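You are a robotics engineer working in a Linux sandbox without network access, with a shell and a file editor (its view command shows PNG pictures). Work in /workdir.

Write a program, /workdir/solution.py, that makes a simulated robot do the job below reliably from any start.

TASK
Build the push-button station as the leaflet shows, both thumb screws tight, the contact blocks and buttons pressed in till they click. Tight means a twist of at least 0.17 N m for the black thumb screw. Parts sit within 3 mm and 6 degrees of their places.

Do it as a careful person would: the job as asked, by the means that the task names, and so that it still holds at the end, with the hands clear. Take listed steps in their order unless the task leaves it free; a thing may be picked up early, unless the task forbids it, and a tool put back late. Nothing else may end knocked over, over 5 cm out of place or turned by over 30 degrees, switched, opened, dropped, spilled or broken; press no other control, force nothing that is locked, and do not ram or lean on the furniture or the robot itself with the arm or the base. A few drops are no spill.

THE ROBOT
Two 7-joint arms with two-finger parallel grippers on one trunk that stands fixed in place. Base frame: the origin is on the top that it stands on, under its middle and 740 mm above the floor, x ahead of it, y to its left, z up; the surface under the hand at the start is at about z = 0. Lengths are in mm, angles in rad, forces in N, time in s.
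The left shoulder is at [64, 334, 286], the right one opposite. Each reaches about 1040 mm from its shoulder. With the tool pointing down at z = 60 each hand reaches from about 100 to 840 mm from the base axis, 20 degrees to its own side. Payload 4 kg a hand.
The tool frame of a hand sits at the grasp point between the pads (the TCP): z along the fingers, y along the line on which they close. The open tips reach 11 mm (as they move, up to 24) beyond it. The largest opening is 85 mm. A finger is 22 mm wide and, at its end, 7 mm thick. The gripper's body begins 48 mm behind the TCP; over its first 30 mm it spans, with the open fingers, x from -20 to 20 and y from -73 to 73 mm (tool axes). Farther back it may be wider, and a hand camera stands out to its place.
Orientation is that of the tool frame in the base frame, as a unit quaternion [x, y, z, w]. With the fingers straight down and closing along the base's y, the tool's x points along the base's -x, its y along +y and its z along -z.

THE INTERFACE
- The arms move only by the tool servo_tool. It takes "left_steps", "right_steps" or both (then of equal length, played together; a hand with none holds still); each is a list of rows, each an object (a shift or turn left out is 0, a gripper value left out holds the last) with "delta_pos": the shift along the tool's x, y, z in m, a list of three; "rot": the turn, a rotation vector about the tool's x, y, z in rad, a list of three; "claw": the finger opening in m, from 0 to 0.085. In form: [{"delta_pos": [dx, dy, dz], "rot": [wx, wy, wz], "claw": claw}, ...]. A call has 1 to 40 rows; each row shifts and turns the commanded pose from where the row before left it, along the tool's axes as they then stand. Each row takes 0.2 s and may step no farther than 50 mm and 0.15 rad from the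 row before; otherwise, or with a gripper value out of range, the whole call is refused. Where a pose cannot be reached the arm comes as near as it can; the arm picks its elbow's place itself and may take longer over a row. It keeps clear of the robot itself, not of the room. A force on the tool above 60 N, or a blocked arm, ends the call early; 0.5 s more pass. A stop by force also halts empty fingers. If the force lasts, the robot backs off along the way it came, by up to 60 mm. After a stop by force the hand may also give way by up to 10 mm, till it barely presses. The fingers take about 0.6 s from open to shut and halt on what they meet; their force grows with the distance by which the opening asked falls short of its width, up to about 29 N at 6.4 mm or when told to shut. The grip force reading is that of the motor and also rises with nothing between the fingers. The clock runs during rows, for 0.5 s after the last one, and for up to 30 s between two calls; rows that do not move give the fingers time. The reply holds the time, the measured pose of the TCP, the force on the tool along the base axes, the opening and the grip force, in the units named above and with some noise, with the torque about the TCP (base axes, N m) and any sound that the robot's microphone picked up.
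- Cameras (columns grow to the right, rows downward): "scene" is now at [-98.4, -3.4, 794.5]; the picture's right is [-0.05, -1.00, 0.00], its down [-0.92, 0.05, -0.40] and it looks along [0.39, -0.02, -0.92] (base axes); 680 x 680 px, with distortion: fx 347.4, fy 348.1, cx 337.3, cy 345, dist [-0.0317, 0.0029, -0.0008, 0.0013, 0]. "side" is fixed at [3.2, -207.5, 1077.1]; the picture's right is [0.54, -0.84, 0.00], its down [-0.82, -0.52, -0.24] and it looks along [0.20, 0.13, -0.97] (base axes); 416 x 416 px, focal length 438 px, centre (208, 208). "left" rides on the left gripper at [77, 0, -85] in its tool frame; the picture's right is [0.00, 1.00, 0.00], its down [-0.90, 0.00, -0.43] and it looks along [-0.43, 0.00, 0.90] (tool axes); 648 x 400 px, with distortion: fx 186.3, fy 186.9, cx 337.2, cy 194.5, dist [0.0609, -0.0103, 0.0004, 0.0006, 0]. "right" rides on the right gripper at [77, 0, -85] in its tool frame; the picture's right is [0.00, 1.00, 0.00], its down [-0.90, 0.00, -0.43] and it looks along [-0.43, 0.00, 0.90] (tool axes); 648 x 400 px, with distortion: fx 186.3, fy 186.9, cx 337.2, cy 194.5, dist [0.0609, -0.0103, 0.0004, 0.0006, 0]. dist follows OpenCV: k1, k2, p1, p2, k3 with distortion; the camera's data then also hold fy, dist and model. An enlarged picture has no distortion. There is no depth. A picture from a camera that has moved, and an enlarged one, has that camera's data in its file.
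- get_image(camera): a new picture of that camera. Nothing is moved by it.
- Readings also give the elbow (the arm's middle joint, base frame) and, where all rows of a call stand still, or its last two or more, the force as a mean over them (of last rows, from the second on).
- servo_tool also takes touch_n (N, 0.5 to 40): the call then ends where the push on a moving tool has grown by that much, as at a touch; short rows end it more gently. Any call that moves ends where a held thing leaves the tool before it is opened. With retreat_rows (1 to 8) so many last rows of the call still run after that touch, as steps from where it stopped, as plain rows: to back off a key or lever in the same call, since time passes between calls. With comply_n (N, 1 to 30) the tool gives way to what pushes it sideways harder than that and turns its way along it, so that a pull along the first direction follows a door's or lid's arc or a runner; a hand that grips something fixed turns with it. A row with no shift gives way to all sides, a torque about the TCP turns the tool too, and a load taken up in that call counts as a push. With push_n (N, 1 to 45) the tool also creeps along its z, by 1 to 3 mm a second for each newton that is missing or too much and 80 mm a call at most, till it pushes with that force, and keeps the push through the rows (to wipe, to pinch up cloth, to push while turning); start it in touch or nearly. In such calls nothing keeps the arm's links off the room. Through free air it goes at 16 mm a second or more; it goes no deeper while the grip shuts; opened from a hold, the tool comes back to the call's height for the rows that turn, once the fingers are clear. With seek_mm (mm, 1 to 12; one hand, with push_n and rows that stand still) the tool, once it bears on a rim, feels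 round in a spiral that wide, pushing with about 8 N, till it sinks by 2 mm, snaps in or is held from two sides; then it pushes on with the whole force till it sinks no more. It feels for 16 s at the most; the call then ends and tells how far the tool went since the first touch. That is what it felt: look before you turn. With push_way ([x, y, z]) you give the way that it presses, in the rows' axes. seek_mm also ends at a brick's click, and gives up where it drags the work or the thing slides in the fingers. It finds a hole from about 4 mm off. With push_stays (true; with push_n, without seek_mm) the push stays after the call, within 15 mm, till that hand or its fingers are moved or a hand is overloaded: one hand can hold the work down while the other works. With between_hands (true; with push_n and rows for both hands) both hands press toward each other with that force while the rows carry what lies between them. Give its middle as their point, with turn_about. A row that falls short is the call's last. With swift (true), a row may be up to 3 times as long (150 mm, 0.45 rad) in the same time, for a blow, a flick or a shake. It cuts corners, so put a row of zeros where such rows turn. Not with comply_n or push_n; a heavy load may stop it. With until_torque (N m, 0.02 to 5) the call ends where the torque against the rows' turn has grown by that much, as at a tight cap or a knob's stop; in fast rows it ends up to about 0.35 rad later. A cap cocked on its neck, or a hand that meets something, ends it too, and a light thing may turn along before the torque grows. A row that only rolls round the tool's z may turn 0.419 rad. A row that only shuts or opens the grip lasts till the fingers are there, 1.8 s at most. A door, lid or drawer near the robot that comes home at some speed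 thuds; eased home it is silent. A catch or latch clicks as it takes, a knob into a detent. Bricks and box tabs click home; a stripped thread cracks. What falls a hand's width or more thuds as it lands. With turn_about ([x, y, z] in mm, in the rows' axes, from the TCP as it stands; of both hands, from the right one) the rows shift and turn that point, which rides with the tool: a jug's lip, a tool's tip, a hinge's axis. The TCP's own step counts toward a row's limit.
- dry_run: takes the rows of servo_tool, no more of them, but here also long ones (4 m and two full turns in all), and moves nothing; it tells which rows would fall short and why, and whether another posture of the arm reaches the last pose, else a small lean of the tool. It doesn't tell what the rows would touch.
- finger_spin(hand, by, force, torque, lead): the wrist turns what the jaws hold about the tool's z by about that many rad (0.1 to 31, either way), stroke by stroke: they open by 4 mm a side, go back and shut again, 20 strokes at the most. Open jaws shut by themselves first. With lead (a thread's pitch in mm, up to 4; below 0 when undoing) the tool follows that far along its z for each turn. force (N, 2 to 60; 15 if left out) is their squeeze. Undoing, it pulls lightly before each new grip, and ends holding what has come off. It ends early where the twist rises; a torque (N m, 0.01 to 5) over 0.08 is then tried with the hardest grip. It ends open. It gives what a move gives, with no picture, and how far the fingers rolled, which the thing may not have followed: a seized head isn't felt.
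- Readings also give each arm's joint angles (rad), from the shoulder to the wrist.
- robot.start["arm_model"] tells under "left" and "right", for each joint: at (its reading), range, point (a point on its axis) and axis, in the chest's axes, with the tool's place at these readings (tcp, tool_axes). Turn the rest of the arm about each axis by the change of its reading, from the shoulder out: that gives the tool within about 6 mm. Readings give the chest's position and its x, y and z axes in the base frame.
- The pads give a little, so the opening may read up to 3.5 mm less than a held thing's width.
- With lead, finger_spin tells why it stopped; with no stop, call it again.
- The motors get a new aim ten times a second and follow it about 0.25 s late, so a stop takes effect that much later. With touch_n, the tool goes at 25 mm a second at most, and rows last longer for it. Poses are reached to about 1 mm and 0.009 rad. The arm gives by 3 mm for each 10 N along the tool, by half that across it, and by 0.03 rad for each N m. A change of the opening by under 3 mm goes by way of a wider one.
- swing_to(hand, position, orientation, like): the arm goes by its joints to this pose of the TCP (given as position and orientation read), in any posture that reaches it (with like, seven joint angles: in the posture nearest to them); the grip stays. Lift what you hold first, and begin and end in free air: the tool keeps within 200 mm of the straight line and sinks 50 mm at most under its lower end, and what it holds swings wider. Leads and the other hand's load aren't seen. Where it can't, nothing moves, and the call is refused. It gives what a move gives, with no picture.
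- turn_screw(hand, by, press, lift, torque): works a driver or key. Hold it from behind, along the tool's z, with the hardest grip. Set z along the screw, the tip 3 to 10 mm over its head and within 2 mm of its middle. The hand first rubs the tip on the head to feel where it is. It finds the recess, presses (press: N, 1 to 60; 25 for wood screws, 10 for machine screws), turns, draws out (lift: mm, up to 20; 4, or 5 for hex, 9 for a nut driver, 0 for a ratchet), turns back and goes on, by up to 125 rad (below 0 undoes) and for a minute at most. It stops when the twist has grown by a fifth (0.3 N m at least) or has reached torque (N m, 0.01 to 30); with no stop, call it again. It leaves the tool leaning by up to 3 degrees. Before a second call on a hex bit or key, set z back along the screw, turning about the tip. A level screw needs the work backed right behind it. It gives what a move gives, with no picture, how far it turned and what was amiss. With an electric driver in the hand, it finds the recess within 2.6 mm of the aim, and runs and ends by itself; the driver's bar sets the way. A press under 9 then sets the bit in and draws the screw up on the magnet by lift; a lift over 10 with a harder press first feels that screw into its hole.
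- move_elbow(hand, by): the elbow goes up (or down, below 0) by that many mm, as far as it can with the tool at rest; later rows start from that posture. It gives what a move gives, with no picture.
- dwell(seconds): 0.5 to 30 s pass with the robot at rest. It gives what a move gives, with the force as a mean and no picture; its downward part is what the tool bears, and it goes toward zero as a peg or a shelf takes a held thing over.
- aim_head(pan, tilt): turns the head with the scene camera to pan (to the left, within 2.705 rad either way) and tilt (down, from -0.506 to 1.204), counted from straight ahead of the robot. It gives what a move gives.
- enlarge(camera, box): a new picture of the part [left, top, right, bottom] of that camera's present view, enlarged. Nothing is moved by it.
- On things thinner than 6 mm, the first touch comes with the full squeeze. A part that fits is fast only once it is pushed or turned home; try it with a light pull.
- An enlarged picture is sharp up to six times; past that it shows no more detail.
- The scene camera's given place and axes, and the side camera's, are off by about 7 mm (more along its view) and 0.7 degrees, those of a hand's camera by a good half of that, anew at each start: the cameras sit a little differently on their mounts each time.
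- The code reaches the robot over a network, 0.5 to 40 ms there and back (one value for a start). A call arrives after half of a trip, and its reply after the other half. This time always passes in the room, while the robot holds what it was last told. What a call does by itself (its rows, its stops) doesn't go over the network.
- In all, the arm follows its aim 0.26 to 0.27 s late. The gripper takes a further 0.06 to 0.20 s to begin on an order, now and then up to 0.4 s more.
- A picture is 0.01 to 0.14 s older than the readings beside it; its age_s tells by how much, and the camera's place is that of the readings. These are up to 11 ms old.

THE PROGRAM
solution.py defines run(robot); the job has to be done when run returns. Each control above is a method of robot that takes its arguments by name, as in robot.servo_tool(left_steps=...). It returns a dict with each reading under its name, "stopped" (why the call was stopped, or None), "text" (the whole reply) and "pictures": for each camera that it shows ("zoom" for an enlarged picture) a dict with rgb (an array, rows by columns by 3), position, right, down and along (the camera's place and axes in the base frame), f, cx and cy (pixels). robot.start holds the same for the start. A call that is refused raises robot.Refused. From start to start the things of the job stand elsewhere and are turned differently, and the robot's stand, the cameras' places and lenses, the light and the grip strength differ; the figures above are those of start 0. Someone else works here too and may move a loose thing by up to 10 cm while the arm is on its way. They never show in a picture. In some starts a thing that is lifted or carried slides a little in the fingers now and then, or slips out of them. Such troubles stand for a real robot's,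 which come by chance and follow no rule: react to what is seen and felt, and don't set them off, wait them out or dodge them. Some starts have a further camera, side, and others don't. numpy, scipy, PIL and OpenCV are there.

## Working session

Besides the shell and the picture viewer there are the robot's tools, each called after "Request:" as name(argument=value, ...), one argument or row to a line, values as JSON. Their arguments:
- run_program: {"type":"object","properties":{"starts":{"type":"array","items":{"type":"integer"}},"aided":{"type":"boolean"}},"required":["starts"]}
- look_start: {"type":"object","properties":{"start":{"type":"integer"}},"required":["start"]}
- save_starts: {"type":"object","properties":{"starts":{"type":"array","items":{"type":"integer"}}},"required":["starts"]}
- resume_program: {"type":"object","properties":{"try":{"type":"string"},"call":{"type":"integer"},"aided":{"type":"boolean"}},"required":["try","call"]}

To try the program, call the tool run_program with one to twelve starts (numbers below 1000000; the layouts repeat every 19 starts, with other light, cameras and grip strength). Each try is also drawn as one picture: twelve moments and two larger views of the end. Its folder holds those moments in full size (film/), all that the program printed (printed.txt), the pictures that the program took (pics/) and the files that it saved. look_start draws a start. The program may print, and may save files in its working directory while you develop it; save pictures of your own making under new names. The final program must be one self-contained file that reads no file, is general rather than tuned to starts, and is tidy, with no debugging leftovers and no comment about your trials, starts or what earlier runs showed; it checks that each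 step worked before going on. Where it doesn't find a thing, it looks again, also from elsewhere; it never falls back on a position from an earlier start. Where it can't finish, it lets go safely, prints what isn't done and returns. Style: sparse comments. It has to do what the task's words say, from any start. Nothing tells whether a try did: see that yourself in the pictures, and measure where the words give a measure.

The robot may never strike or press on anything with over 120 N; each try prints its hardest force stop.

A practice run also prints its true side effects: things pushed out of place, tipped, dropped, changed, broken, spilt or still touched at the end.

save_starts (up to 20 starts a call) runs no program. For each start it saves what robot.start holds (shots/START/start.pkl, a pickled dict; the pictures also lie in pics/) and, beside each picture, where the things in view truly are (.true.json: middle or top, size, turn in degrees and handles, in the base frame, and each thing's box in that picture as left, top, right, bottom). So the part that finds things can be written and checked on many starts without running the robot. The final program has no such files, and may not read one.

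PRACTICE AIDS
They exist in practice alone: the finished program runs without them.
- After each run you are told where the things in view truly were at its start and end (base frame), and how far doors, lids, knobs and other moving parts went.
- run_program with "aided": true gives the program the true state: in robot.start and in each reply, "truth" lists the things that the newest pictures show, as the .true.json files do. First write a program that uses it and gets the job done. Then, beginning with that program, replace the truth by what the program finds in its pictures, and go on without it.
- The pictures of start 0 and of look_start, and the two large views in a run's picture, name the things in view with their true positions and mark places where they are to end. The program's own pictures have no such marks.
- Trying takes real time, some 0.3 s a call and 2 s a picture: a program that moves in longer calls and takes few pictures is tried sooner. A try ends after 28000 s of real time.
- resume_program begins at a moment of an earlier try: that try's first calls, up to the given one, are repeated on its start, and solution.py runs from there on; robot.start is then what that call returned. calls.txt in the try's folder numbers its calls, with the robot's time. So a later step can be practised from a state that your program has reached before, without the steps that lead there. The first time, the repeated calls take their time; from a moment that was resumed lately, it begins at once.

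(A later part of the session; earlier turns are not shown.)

```bash
cd /workdir && cp solution.py dev/final_038.py && ls runs/038_start322 && sed -n '1,3p' runs/038_start322/calls.txt | cut -c1-260; for r in runs/038_*; do grep -n -B1 "left the tool" $r/calls.txt | cut -c1-190 | sed "s|^|${r##*start} |"; done | head -50; grep -h finger_spin runs/038_start322/calls.txt | cut -c1-230
```

```text
calls.txt
film
film.png
pics
printed.txt
solution.py
1 1.8 s servo_tool
2 3.4 s servo_tool
3 11.0 s swing_to
279 406.4 s finger_spin
281 464.7 s finger_spin
284 514.7 s finger_spin
286 540.2 s finger_spin
293 557.3 s finger_spin
333 646.0 s finger_spin
335 704.1 s finger_spin
337 762.3 s finger_spin
340 789.0 s finger_spin
342 801.4 s finger_spin
```

View /workdir/runs/038_start319/film.png

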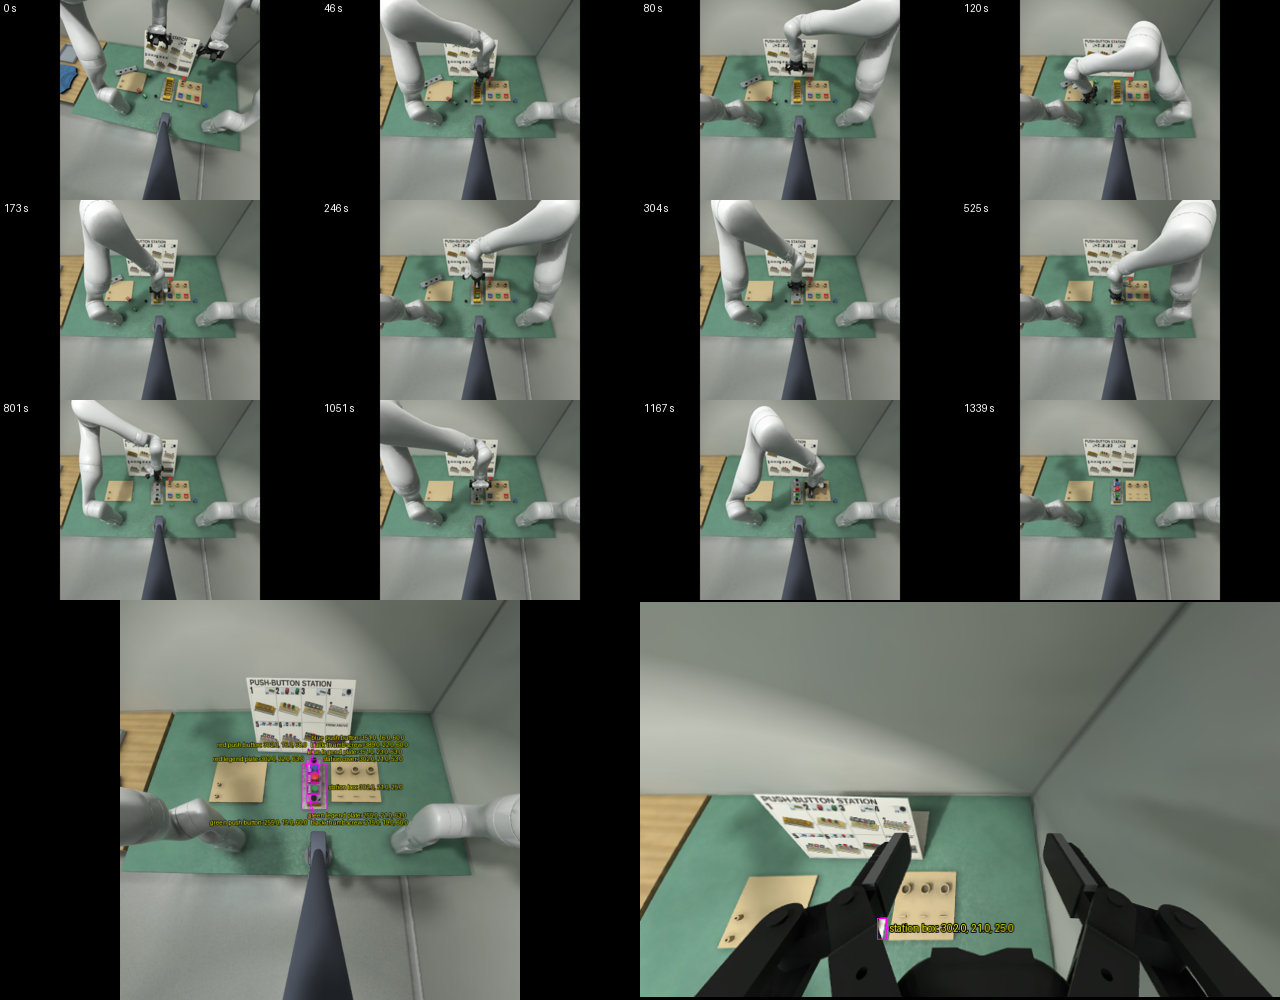

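Request:
run_program(
  starts=[328,329,330,331,332,333,334],
)

```text
start 328: the program ran to its end; ended at 1072 s after 581 calls; force stops 0; side effects: none; picture: runs/039_start328/film.png
truly, at the start (base frame, mm): station box middle [341.0, 45.0, 25.0], turned -74.0 degrees; station cover middle [452.0, 336.0, 15.0], turned -175.0 degrees; green legend plate middle [266.0, -210.0, 22.0], turned -90.0 degrees; red legend plate middle [266.0, -278.0, 22.0], turned -90.0 degrees; blue legend plate middle [266.0, -142.0, 22.0], turned -90.0 degrees; green contact block middle [189.0, 254.0, 17.0], turned -142.0 degrees; red contact block middle [255.0, 366.0, 27.0], turned 56.0 degrees; green contact block middle [305.0, 324.0, 27.0], turned 174.0 degrees; black thumb screw middle [216.0, 413.0, 16.0], turned 102.0 degrees; black thumb screw middle [156.0, 108.0, 16.0], turned 160.0 degrees; green push button middle [166.0, -62.0, 17.0], turned 38.0 degrees; red push button middle [449.0, -280.0, 25.0], turned -107.0 degrees; blue push button middle [389.0, -179.0, 27.0], turned -56.0 degrees; button board middle [319.0, -210.0, 16.0], turned -90.0 degrees; button station leaflet middle [588.0, 68.0, 133.0], turned -89.0 degrees; contact board middle [323.0, 310.0, 13.0], turned -91.0 degrees
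truly, at the end (base frame, mm): station box middle [341.0, 46.0, 25.0], turned -74.0 degrees; station cover middle [342.0, 46.0, 53.0], turned -74.0 degrees; green legend plate middle [330.0, 93.0, 63.0], turned -74.0 degrees; red legend plate middle [343.0, 47.0, 63.0], turned -74.0 degrees; blue legend plate middle [356.0, 0.0, 63.0], turned -74.0 degrees; green contact block middle [349.0, -2.0, 25.0], turned -74.0 degrees; red contact block middle [336.0, 45.0, 25.0], turned 106.0 degrees; green contact block middle [323.0, 91.0, 26.0], turned 106.0 degrees; black thumb screw middle [365.0, -38.0, 60.0], turned 65.0 degrees; black thumb screw middle [318.0, 130.0, 60.0], turned 112.0 degrees; green push button middle [324.0, 91.0, 60.0], turned 39.0 degrees; red push button middle [337.0, 45.0, 68.0], turned -106.0 degrees; blue push button middle [350.0, -1.0, 60.0], turned -55.0 degrees
The station is built.

start 329: the program ran to its end; ended at 1142 s after 659 calls; force stops 0; side effects: none; picture: runs/039_start329/film.png
truly, at the start (base frame, mm): station box middle [311.0, -11.0, 25.0], turned -92.0 degrees; station cover middle [344.0, 420.0, 13.0], turned 120.0 degrees; green legend plate middle [250.0, -250.0, 22.0], turned -92.0 degrees; red legend plate middle [248.0, -318.0, 22.0], turned -92.0 degrees; blue legend plate middle [253.0, -182.0, 22.0], turned -92.0 degrees; green contact block middle [171.0, -18.0, 17.0], turned 153.0 degrees; red contact block middle [211.0, 96.0, 17.0], turned -65.0 degrees; green contact block middle [417.0, 209.0, 27.0], turned -66.0 degrees; black thumb screw middle [193.0, 224.0, 16.0], turned 177.0 degrees; black thumb screw middle [399.0, 97.0, 16.0], turned 31.0 degrees; green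 push button middle [395.0, -345.0, 27.0], turned -7.0 degrees; red push button middle [147.0, -120.0, 25.0], turned 58.0 degrees; blue push button middle [209.0, -398.0, 17.0], turned -95.0 degrees; button station leaflet middle [577.0, 91.0, 133.0], turned -87.0 degrees; button board middle [304.0, -252.0, 16.0], turned -92.0 degrees; contact board middle [319.0, 250.0, 13.0], turned -90.0 degrees
truly, at the end (base frame, mm): station box middle [311.0, -11.0, 25.0], turned -91.0 degrees; station cover middle [311.0, -11.0, 53.0], turned -91.0 degrees; green legend plate middle [314.0, 38.0, 63.0], turned -91.0 degrees; red legend plate middle [312.0, -11.0, 63.0], turned -91.0 degrees; blue legend plate middle [311.0, -59.0, 63.0], turned -91.0 degrees; green contact block middle [305.0, -59.0, 25.0], turned 89.0 degrees; red contact block middle [306.0, -11.0, 25.0], turned 89.0 degrees; green contact block middle [307.0, 37.0, 25.0], turned -91.0 degrees; black thumb screw middle [309.0, -98.0, 60.0], turned 136.0 degrees; black thumb screw middle [313.0, 76.0, 60.0], turned -16.0 degrees; green push button middle [307.0, 38.0, 60.0], turned 22.0 degrees; red push button middle [306.0, -11.0, 68.0], turned 58.0 degrees; blue push button middle [305.0, -59.0, 60.0], turned -96.0 degrees
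Trouble: the left arm was stopped: stopped (left hand): the held thing left the tool; the commanded pose is now the measured one
Trouble: the left arm was stopped: stopped (left hand): the held thing left the tool; the commanded pose is now the measured one
The station is built.

start 330: the program ran to its end; ended at 1326 s after 735 calls; force stops 0; side effects: none; picture: runs/039_start330/film.png
truly, at the start (base frame, mm): station box middle [297.0, -8.0, 25.0], turned -90.0 degrees; station cover middle [342.0, 328.0, 17.0], turned 73.0 degrees; green legend plate middle [268.0, -281.0, 22.0], turned -86.0 degrees; red legend plate middle [273.0, -349.0, 22.0], turned -86.0 degrees; blue legend plate middle [263.0, -214.0, 22.0], turned -86.0 degrees; green contact block middle [186.0, -43.0, 17.0], turned -122.0 degrees; red contact block middle [205.0, 15.0, 17.0], turned -167.0 degrees; green contact block middle [186.0, 326.0, 17.0], turned -125.0 degrees; black thumb screw middle [253.0, 215.0, 26.0], turned 101.0 degrees; black thumb screw middle [448.0, 277.0, 16.0], turned 0.0 degrees; green push button middle [404.0, -51.0, 17.0], turned 129.0 degrees; red push button middle [381.0, -371.0, 35.0], turned -60.0 degrees; blue push button middle [328.0, -265.0, 27.0], turned 115.0 degrees; button station leaflet middle [582.0, 24.0, 133.0], turned -81.0 degrees; button board middle [321.0, -278.0, 16.0], turned -86.0 degrees; contact board middle [319.0, 250.0, 13.0], turned -90.0 degrees
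truly, at the end (base frame, mm): station box middle [296.0, -9.0, 25.0], turned -90.0 degrees; station cover middle [296.0, -8.0, 53.0], turned -90.0 degrees; green legend plate middle [298.0, 39.0, 63.0], turned -90.0 degrees; red legend plate middle [298.0, -8.0, 63.0], turned -90.0 degrees; blue legend plate middle [298.0, -57.0, 63.0], turned -90.0 degrees; green contact block middle [292.0, -57.0, 25.0], turned 90.0 degrees; red contact block middle [291.0, -9.0, 25.0], turned 90.0 degrees; green contact block middle [291.0, 39.0, 25.0], turned 90.0 degrees; black thumb screw middle [297.0, -96.0, 60.0], turned 63.0 degrees; black thumb screw middle [296.0, 78.0, 60.0], turned -36.0 degrees; green push button middle [291.0, 40.0, 60.0], turned 129.0 degrees; red push button middle [291.0, -8.0, 68.0], turned -60.0 degrees; blue push button middle [291.0, -56.0, 60.0], turned 115.0 degrees
Trouble: the right arm was stopped: stopped (right hand): the held thing left the tool; the commanded pose is now the measured one
Trouble: the cover doesn't lie as it did
The station is built.

start 331: the program ran to its end; ended at 1173 s after 657 calls; force stops 0; side effects: none; picture: runs/039_start331/film.png
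truly, at the start (base frame, mm): station box middle [241.0, 46.0, 25.0], turned 25.0 degrees; station cover middle [381.0, 452.0, 14.0], turned 98.0 degrees; green legend plate middle [312.0, -178.0, 22.0], turned -93.0 degrees; red legend plate middle [309.0, -246.0, 22.0], turned -93.0 degrees; blue legend plate middle [316.0, -110.0, 22.0], turned -93.0 degrees; green contact block middle [270.0, 467.0, 17.0], turned -2.0 degrees; red contact block middle [159.0, 315.0, 17.0], turned -22.0 degrees; green contact block middle [441.0, 115.0, 17.0], turned -111.0 degrees; black thumb screw middle [235.0, 191.0, 26.0], turned 80.0 degrees; black thumb screw middle [296.0, 310.0, 26.0], turned -42.0 degrees; green push button middle [399.0, -13.0, 17.0], turned 50.0 degrees; red push button middle [245.0, -373.0, 25.0], turned 173.0 degrees; blue push button middle [178.0, -226.0, 17.0], turned -59.0 degrees; button board middle [366.0, -181.0, 16.0], turned -93.0 degrees; button station leaflet middle [609.0, 63.0, 133.0], turned -90.0 degrees; contact board middle [334.0, 296.0, 13.0], turned -91.0 degrees
truly, at the end (base frame, mm): station box middle [241.0, 46.0, 25.0], turned 25.0 degrees; station cover middle [241.0, 46.0, 53.0], turned 25.0 degrees; green legend plate middle [198.0, 26.0, 63.0], turned 25.0 degrees; red legend plate middle [240.0, 47.0, 63.0], turned 25.0 degrees; blue legend plate middle [284.0, 67.0, 63.0], turned 25.0 degrees; green contact block middle [287.0, 62.0, 25.0], turned 25.0 degrees; red contact block middle [244.0, 41.0, 25.0], turned -155.0 degrees; green contact block middle [200.0, 21.0, 25.0], turned -154.0 degrees; black thumb screw middle [163.0, 8.0, 60.0], turned 28.0 degrees; black thumb screw middle [320.0, 83.0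, 60.0], turned -84.0 degrees; green push button middle [200.0, 21.0, 60.0], turned 45.0 degrees; red push button middle [243.0, 41.0, 68.0], turned 168.0 degrees; blue push button middle [287.0, 62.0, 60.0], turned -64.0 degrees
The station is built.

start 332: the program ran to its end; ended at 1346 s after 796 calls; force stops 0; side effects: none; picture: runs/039_start332/film.png
truly, at the start (base frame, mm): station box middle [297.0, 8.0, 25.0], turned -88.0 degrees; station cover middle [422.0, 164.0, 15.0], turned 82.0 degrees; green legend plate middle [266.0, -260.0, 22.0], turned -90.0 degrees; red legend plate middle [266.0, -328.0, 22.0], turned -90.0 degrees; blue legend plate middle [266.0, -192.0, 22.0], turned -90.0 degrees; green contact block middle [179.0, 231.0, 17.0], turned -169.0 degrees; red contact block middle [198.0, 408.0, 17.0], turned 6.0 degrees; green contact block middle [392.0, 401.0, 11.0], turned 94.0 degrees; black thumb screw middle [200.0, 314.0, 16.0], turned 178.0 degrees; black thumb screw middle [153.0, 353.0, 16.0], turned 6.0 degrees; green push button middle [195.0, -125.0, 17.0], turned -13.0 degrees; red push button middle [308.0, -393.0, 25.0], turned 142.0 degrees; blue push button middle [498.0, -278.0, 17.0], turned 46.0 degrees; button station leaflet middle [587.0, 26.0, 133.0], turned -91.0 degrees; button board middle [319.0, -260.0, 16.0], turned -90.0 degrees; contact board middle [331.0, 257.0, 13.0], turned -92.0 degrees
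truly, at the end (base frame, mm): station box middle [299.0, 6.0, 25.0], turned -88.0 degrees; station cover middle [299.0, 6.0, 53.0], turned -88.0 degrees; green legend plate middle [299.0, 54.0, 63.0], turned -88.0 degrees; red legend plate middle [300.0, 6.0, 63.0], turned -88.0 degrees; blue legend plate middle [302.0, -42.0, 63.0], turned -88.0 degrees; green contact block middle [292.0, 54.0, 25.0], turned 92.0 degrees; red contact block middle [294.0, 6.0, 25.0], turned -88.0 degrees; green contact block middle [295.0, -42.0, 25.0], turned -89.0 degrees; black thumb screw middle [296.0, 93.0, 60.0], turned 133.0 degrees; black thumb screw middle [301.0, -81.0, 60.0], turned -44.0 degrees; green push button middle [292.0, 54.0, 60.0], turned -8.0 degrees; red push button middle [294.0, 6.0, 68.0], turned 139.0 degrees; blue push button middle [295.0, -42.0, 60.0], turned 92.0 degrees
Trouble: the green block doesn't lie as it did
Trouble: the left arm was stopped: stopped (left hand): the held thing left the tool; the commanded pose is now the measured one
The station is built.

start 333: the program ran to its end; ended at 1217 s after 676 calls; force stops 0; side effects: none; picture: runs/039_start333/film.png
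truly, at the start (base frame, mm): station box middle [304.0, -60.0, 25.0], turned -90.0 degrees; station cover middle [407.0, 172.0, 17.0], turned 78.0 degrees; green legend plate middle [266.0, -310.0, 22.0], turned -90.0 degrees; red legend plate middle [266.0, -378.0, 22.0], turned -90.0 degrees; blue legend plate middle [266.0, -242.0, 22.0], turned -90.0 degrees; green contact block middle [395.0, -75.0, 17.0], turned 95.0 degrees; red contact block middle [287.0, 309.0, 27.0], turned 28.0 degrees; green contact block middle [193.0, 174.0, 11.0], turned -16.0 degrees; black thumb screw middle [206.0, 217.0, 16.0], turned 59.0 degrees; black thumb screw middle [178.0, 63.0, 16.0], turned -134.0 degrees; green push button middle [228.0, -441.0, 17.0], turned -154.0 degrees; red push button middle [166.0, -314.0, 25.0], turned -77.0 degrees; blue push button middle [198.0, -69.0, 17.0], turned -154.0 degrees; button station leaflet middle [604.0, -79.0, 133.0], turned -89.0 degrees; contact board middle [323.0, 203.0, 13.0], turned -89.0 degrees; button board middle [319.0, -310.0, 16.0], turned -90.0 degrees
truly, at the end (base frame, mm): station box middle [302.0, -60.0, 25.0], turned -90.0 degrees; station cover middle [302.0, -60.0, 53.0], turned -90.0 degrees; green legend plate middle [303.0, -12.0, 63.0], turned -90.0 degrees; red legend plate middle [304.0, -60.0, 63.0], turned -89.0 degrees; blue legend plate middle [304.0, -108.0, 63.0], turned -90.0 degrees; green contact block middle [297.0, -12.0, 25.0], turned -90.0 degrees; red contact block middle [297.0, -60.0, 25.0], turned -90.0 degrees; green contact block middle [298.0, -108.0, 25.0], turned 91.0 degrees; black thumb screw middle [303.0, -147.0, 60.0], turned -162.0 degrees; black thumb screw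 middle [302.0, 27.0, 60.0], turned -170.0 degrees; green push button middle [297.0, -12.0, 60.0], turned -34.0 degrees; red push button middle [297.0, -60.0, 68.0], turned -77.0 degrees; blue push button middle [298.0, -108.0, 60.0], turned -152.0 degrees
Trouble: the blue button doesn't lie as it did
The station is built.

start 334: the program ran to its end; ended at 1173 s after 694 calls; force stops 0; side effects: none; picture: runs/039_start334/film.png
truly, at the start (base frame, mm): station box middle [304.0, -10.0, 25.0], turned -90.0 degrees; station cover middle [422.0, 291.0, 16.0], turned 95.0 degrees; green legend plate middle [262.0, -270.0, 22.0], turned -92.0 degrees; red legend plate middle [259.0, -338.0, 22.0], turned -92.0 degrees; blue legend plate middle [265.0, -202.0, 22.0], turned -92.0 degrees; green contact block middle [200.0, 5.0, 17.0], turned -83.0 degrees; red contact block middle [202.0, 294.0, 22.0], turned 115.0 degrees; green contact block middle [162.0, 123.0, 17.0], turned 30.0 degrees; black thumb screw middle [223.0, 111.0, 16.0], turned -157.0 degrees; black thumb screw middle [200.0, 395.0, 16.0], turned 12.0 degrees; green push button middle [386.0, -61.0, 17.0], turned 86.0 degrees; red push button middle [232.0, -395.0, 25.0], turned 143.0 degrees; blue push button middle [446.0, 6.0, 17.0], turned -56.0 degrees; button station leaflet middle [600.0, 0.0, 133.0], turned -86.0 degrees; contact board middle [319.0, 250.0, 13.0], turned -90.0 degrees; button board middle [316.0, -272.0, 16.0], turned -92.0 degrees
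truly, at the end (base frame, mm): station box middle [303.0, -12.0, 25.0], turned -90.0 degrees; station cover middle [303.0, -12.0, 53.0], turned -90.0 degrees; green legend plate middle [304.0, 36.0, 63.0], turned -90.0 degrees; red legend plate middle [304.0, -12.0, 63.0], turned -90.0 degrees; blue legend plate middle [304.0, -60.0, 63.0], turned -90.0 degrees; green contact block middle [298.0, 36.0, 25.0], turned 90.0 degrees; red contact block middle [298.0, -12.0, 25.0], turned 90.0 degrees; green contact block middle [298.0, -60.0, 25.0], turned -90.0 degrees; black thumb screw middle [303.0, 75.0, 60.0], turned 161.0 degrees; black thumb screw middle [303.0, -99.0, 60.0], turned -26.0 degrees; green push button middle [298.0, 36.0, 60.0], turned 86.0 degrees; red push button middle [297.0, -12.0, 68.0], turned 143.0 degrees; blue push button middle [298.0, -60.0, 60.0], turned -42.0 degrees
The station is built.
```

```bash
cd /workdir && cat > /tmp/m.py <<'EOF'
import numpy as np
# box, cover, 3 plates, 3 blocks (x y turn); 2 screws, 3 buttons (x y)
D='''316 335 -44 -18 335 -44 -18 290 -27 -18 336 -42 -18 382 -58 -18 288 -34 -18 333 -49 -18 379 -64 -18 252 -17 418 -71 288 -34 334 -49 379 -64
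317 257 -3 -87 257 -3 -87 256 44 -87 258 -4 -87 261 -52 -87 255 -52 -87 252 -4 93 250 44 93 253 83 261 -90 250 44 252 -4 254 -52
318 243 41 79 244 41 79 233 -6 79 242 41 79 251 88 79 239 -7 -101 248 40 79 257 87 -101 227 -45 260 126 239 -7 249 40 258 87
319 302 21 1 302 21 1 255 21 1 302 22 1 351 23 1 254 15 1 302 16 -180 350 17 -179 389 22 215 19 255 15 302 16 351 16
320 228 90 -84 228 90 -84 225 138 -84 230 90 -84 234 43 -84 218 137 96 223 90 96 227 42 -84 236 4 219 177 218 138 223 90 228 42
321 265 -99 99 265 -98 99 271 -146 99 264 -98 99 256 -51 99 277 -145 -81 270 -98 99 263 -51 -82 252 -13 278 -185 277 -145 270 -98 262 -50
322 290 28 -25 290 28 -25 247 50 -25 291 30 -25 334 9 -25 244 44 -25 288 23 155 331 3 155 211 65 369 -9 244 44 288 24 331 3
323 362 -79 95 362 -79 94 365 -127 94 361 -79 94 357 -31 94 364 -31 95 367 -79 95 371 -127 -85 356 8 369 -166 371 -127 367 -79 364 -31
324 289 -27 -8 289 -27 -8 242 -18 -8 289 -25 -8 337 -32 -8 335 -38 172 288 -32 172 240 -25 172 203 -14 375 -39 240 -25 288 -32 335 -38
325 253 -21 -25 253 -21 -25 210 1 -25 254 -19 -25 297 -40 -25 207 -5 155 250 -25 155 294 -46 155 331 -58 174 16 207 -5 251 -25 294 -46
326 235 -145 -3 235 -145 -3 188 -141 -3 235 -144 -3 284 -146 -3 283 -152 -3 235 -150 -3 187 -148 -3 322 -149 149 -141 187 -148 235 -151 283 -153
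327 304 -61 -90 304 -61 -90 306 -13 -90 305 -61 -90 305 -109 -91 299 -13 89 299 -61 -90 298 -109 89 303 -148 305 26 299 -13 299 -61 298 -109
328 341 46 -74 342 46 -74 330 93 -74 343 47 -74 356 0 -74 349 -2 -74 336 45 106 323 91 106 365 -38 318 130 324 91 337 45 350 -1
329 311 -11 -91 311 -11 -91 314 38 -91 312 -11 -91 311 -59 -91 305 -59 89 306 -11 89 307 37 -91 309 -98 313 76 307 38 306 -11 305 -59
330 296 -9 -90 296 -8 -90 298 39 -90 298 -8 -90 298 -57 -90 292 -57 90 291 -9 90 291 39 90 297 -96 296 78 291 40 291 -8 291 -56
331 241 46 25 241 46 25 198 26 25 240 47 25 284 67 25 287 62 25 244 41 -155 200 21 -154 163 8 320 83 200 21 243 41 287 62
332 299 6 -88 299 6 -88 299 54 -88 300 6 -88 302 -42 -88 292 54 92 294 6 -88 295 -42 -89 296 93 301 -81 292 54 294 6 295 -42
333 302 -60 -90 302 -60 -90 303 -12 -90 304 -60 -89 304 -108 -90 297 -12 -90 297 -60 -90 298 -108 91 303 -147 302 27 297 -12 297 -60 298 -108
334 303 -12 -90 303 -12 -90 304 36 -90 304 -12 -90 304 -60 -90 298 36 90 298 -12 90 298 -60 -90 303 75 303 -99 298 36 297 -12 298 -60'''
W=[]
for l in D.splitlines():
    n,*v=map(int,l.split());a=np.reshape(v[:24],(8,3));p=np.r_[a[:,:2],np.reshape(v[24:],(5,2))]@[1,1j]
    q=(p[1:]-p[0])*np.exp(-1j*np.radians(a[0,2]));q[4:7]=sorted(q[4:7],key=np.real) if abs(q[5].real)<5 else 999;q[7:9]=sorted(q[7:9],key=np.real)
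    s=np.array([-48,0,48]);d=abs(q-np.r_[0,s+1.6j,s-5j,-87,87,s-5j]);t=a[1:,2]-a[0,2]
    W.append((d.max(),max(abs((t[:4]+180)%360-180).max(),abs((t[4:]+90)%180-90).max())))
print(len(W),'tries; worst sideways offset mm, worst turn deg:',np.max(W,0).round(1))
EOF
python3 /tmp/m.py; cmp solution.py runs/039_start334/solution.py && cmp solution.py runs/038_start316/solution.py && echo same file
echo drops $(cat runs/03[89]_*/printed.txt | grep -c -E "left the (tool|fingers)") in $(grep -l -E "left the (tool|fingers)" runs/03[89]_*/printed.txt | wc -l) tries; echo not-as-it-lay $(cat runs/03[89]_*/printed.txt | grep -c "lie as it did"); cat runs/03[89]_*/printed.txt | grep -v -E "left the|lie as it did" | sort | uniq -c; head -15 solution.py; ls runs/039_start328/pics | tail -4
python3 - <<'EOF'
import glob,cv2,numpy as np
ims=[cv2.resize(cv2.imread(sorted(glob.glob(f'/workdir/runs/039_start{n}/pics/*.png'))[-2]),(560,346)) for n in (328,332)]
cv2.imwrite('/workdir/dev/end_views.png',np.hstack(ims))
EOF
```

```text
19 tries; worst sideways offset mm, worst turn deg: [1.7 1. ]
same file
drops 17 in 10 tries
not-as-it-lay 7
     19 The station is built.
      2 Trouble: there is no way to take the green plate
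"""Builds the push-button station: contact blocks, cover, thumb screws, legend plates, buttons.

Lengths are in mm, angles in rad, poses are 4 x 4 matrices. The frame of the box and of the parts
in it has x to the right and y to the back, as seen from the side marked FRONT.
"""
from collections import namedtuple
from functools import cache, cached_property, lru_cache, partial
from itertools import accumulate, islice, product

import cv2
import numpy as np
from scipy.optimize import least_squares
from scipy.spatial import ConvexHull, cKDTree
from scipy.spatial.transform import Rotation

625_zoom.json
625_zoom.png
626_zoom.json
626_zoom.png
```

View /workdir/dev/end_views.png

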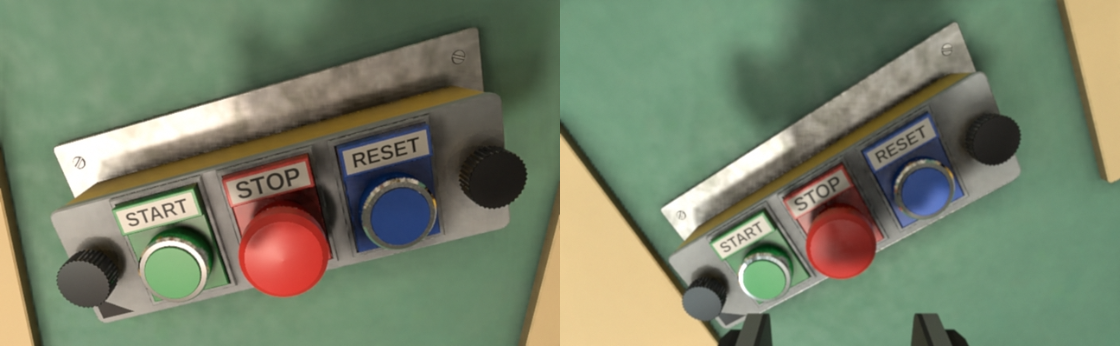

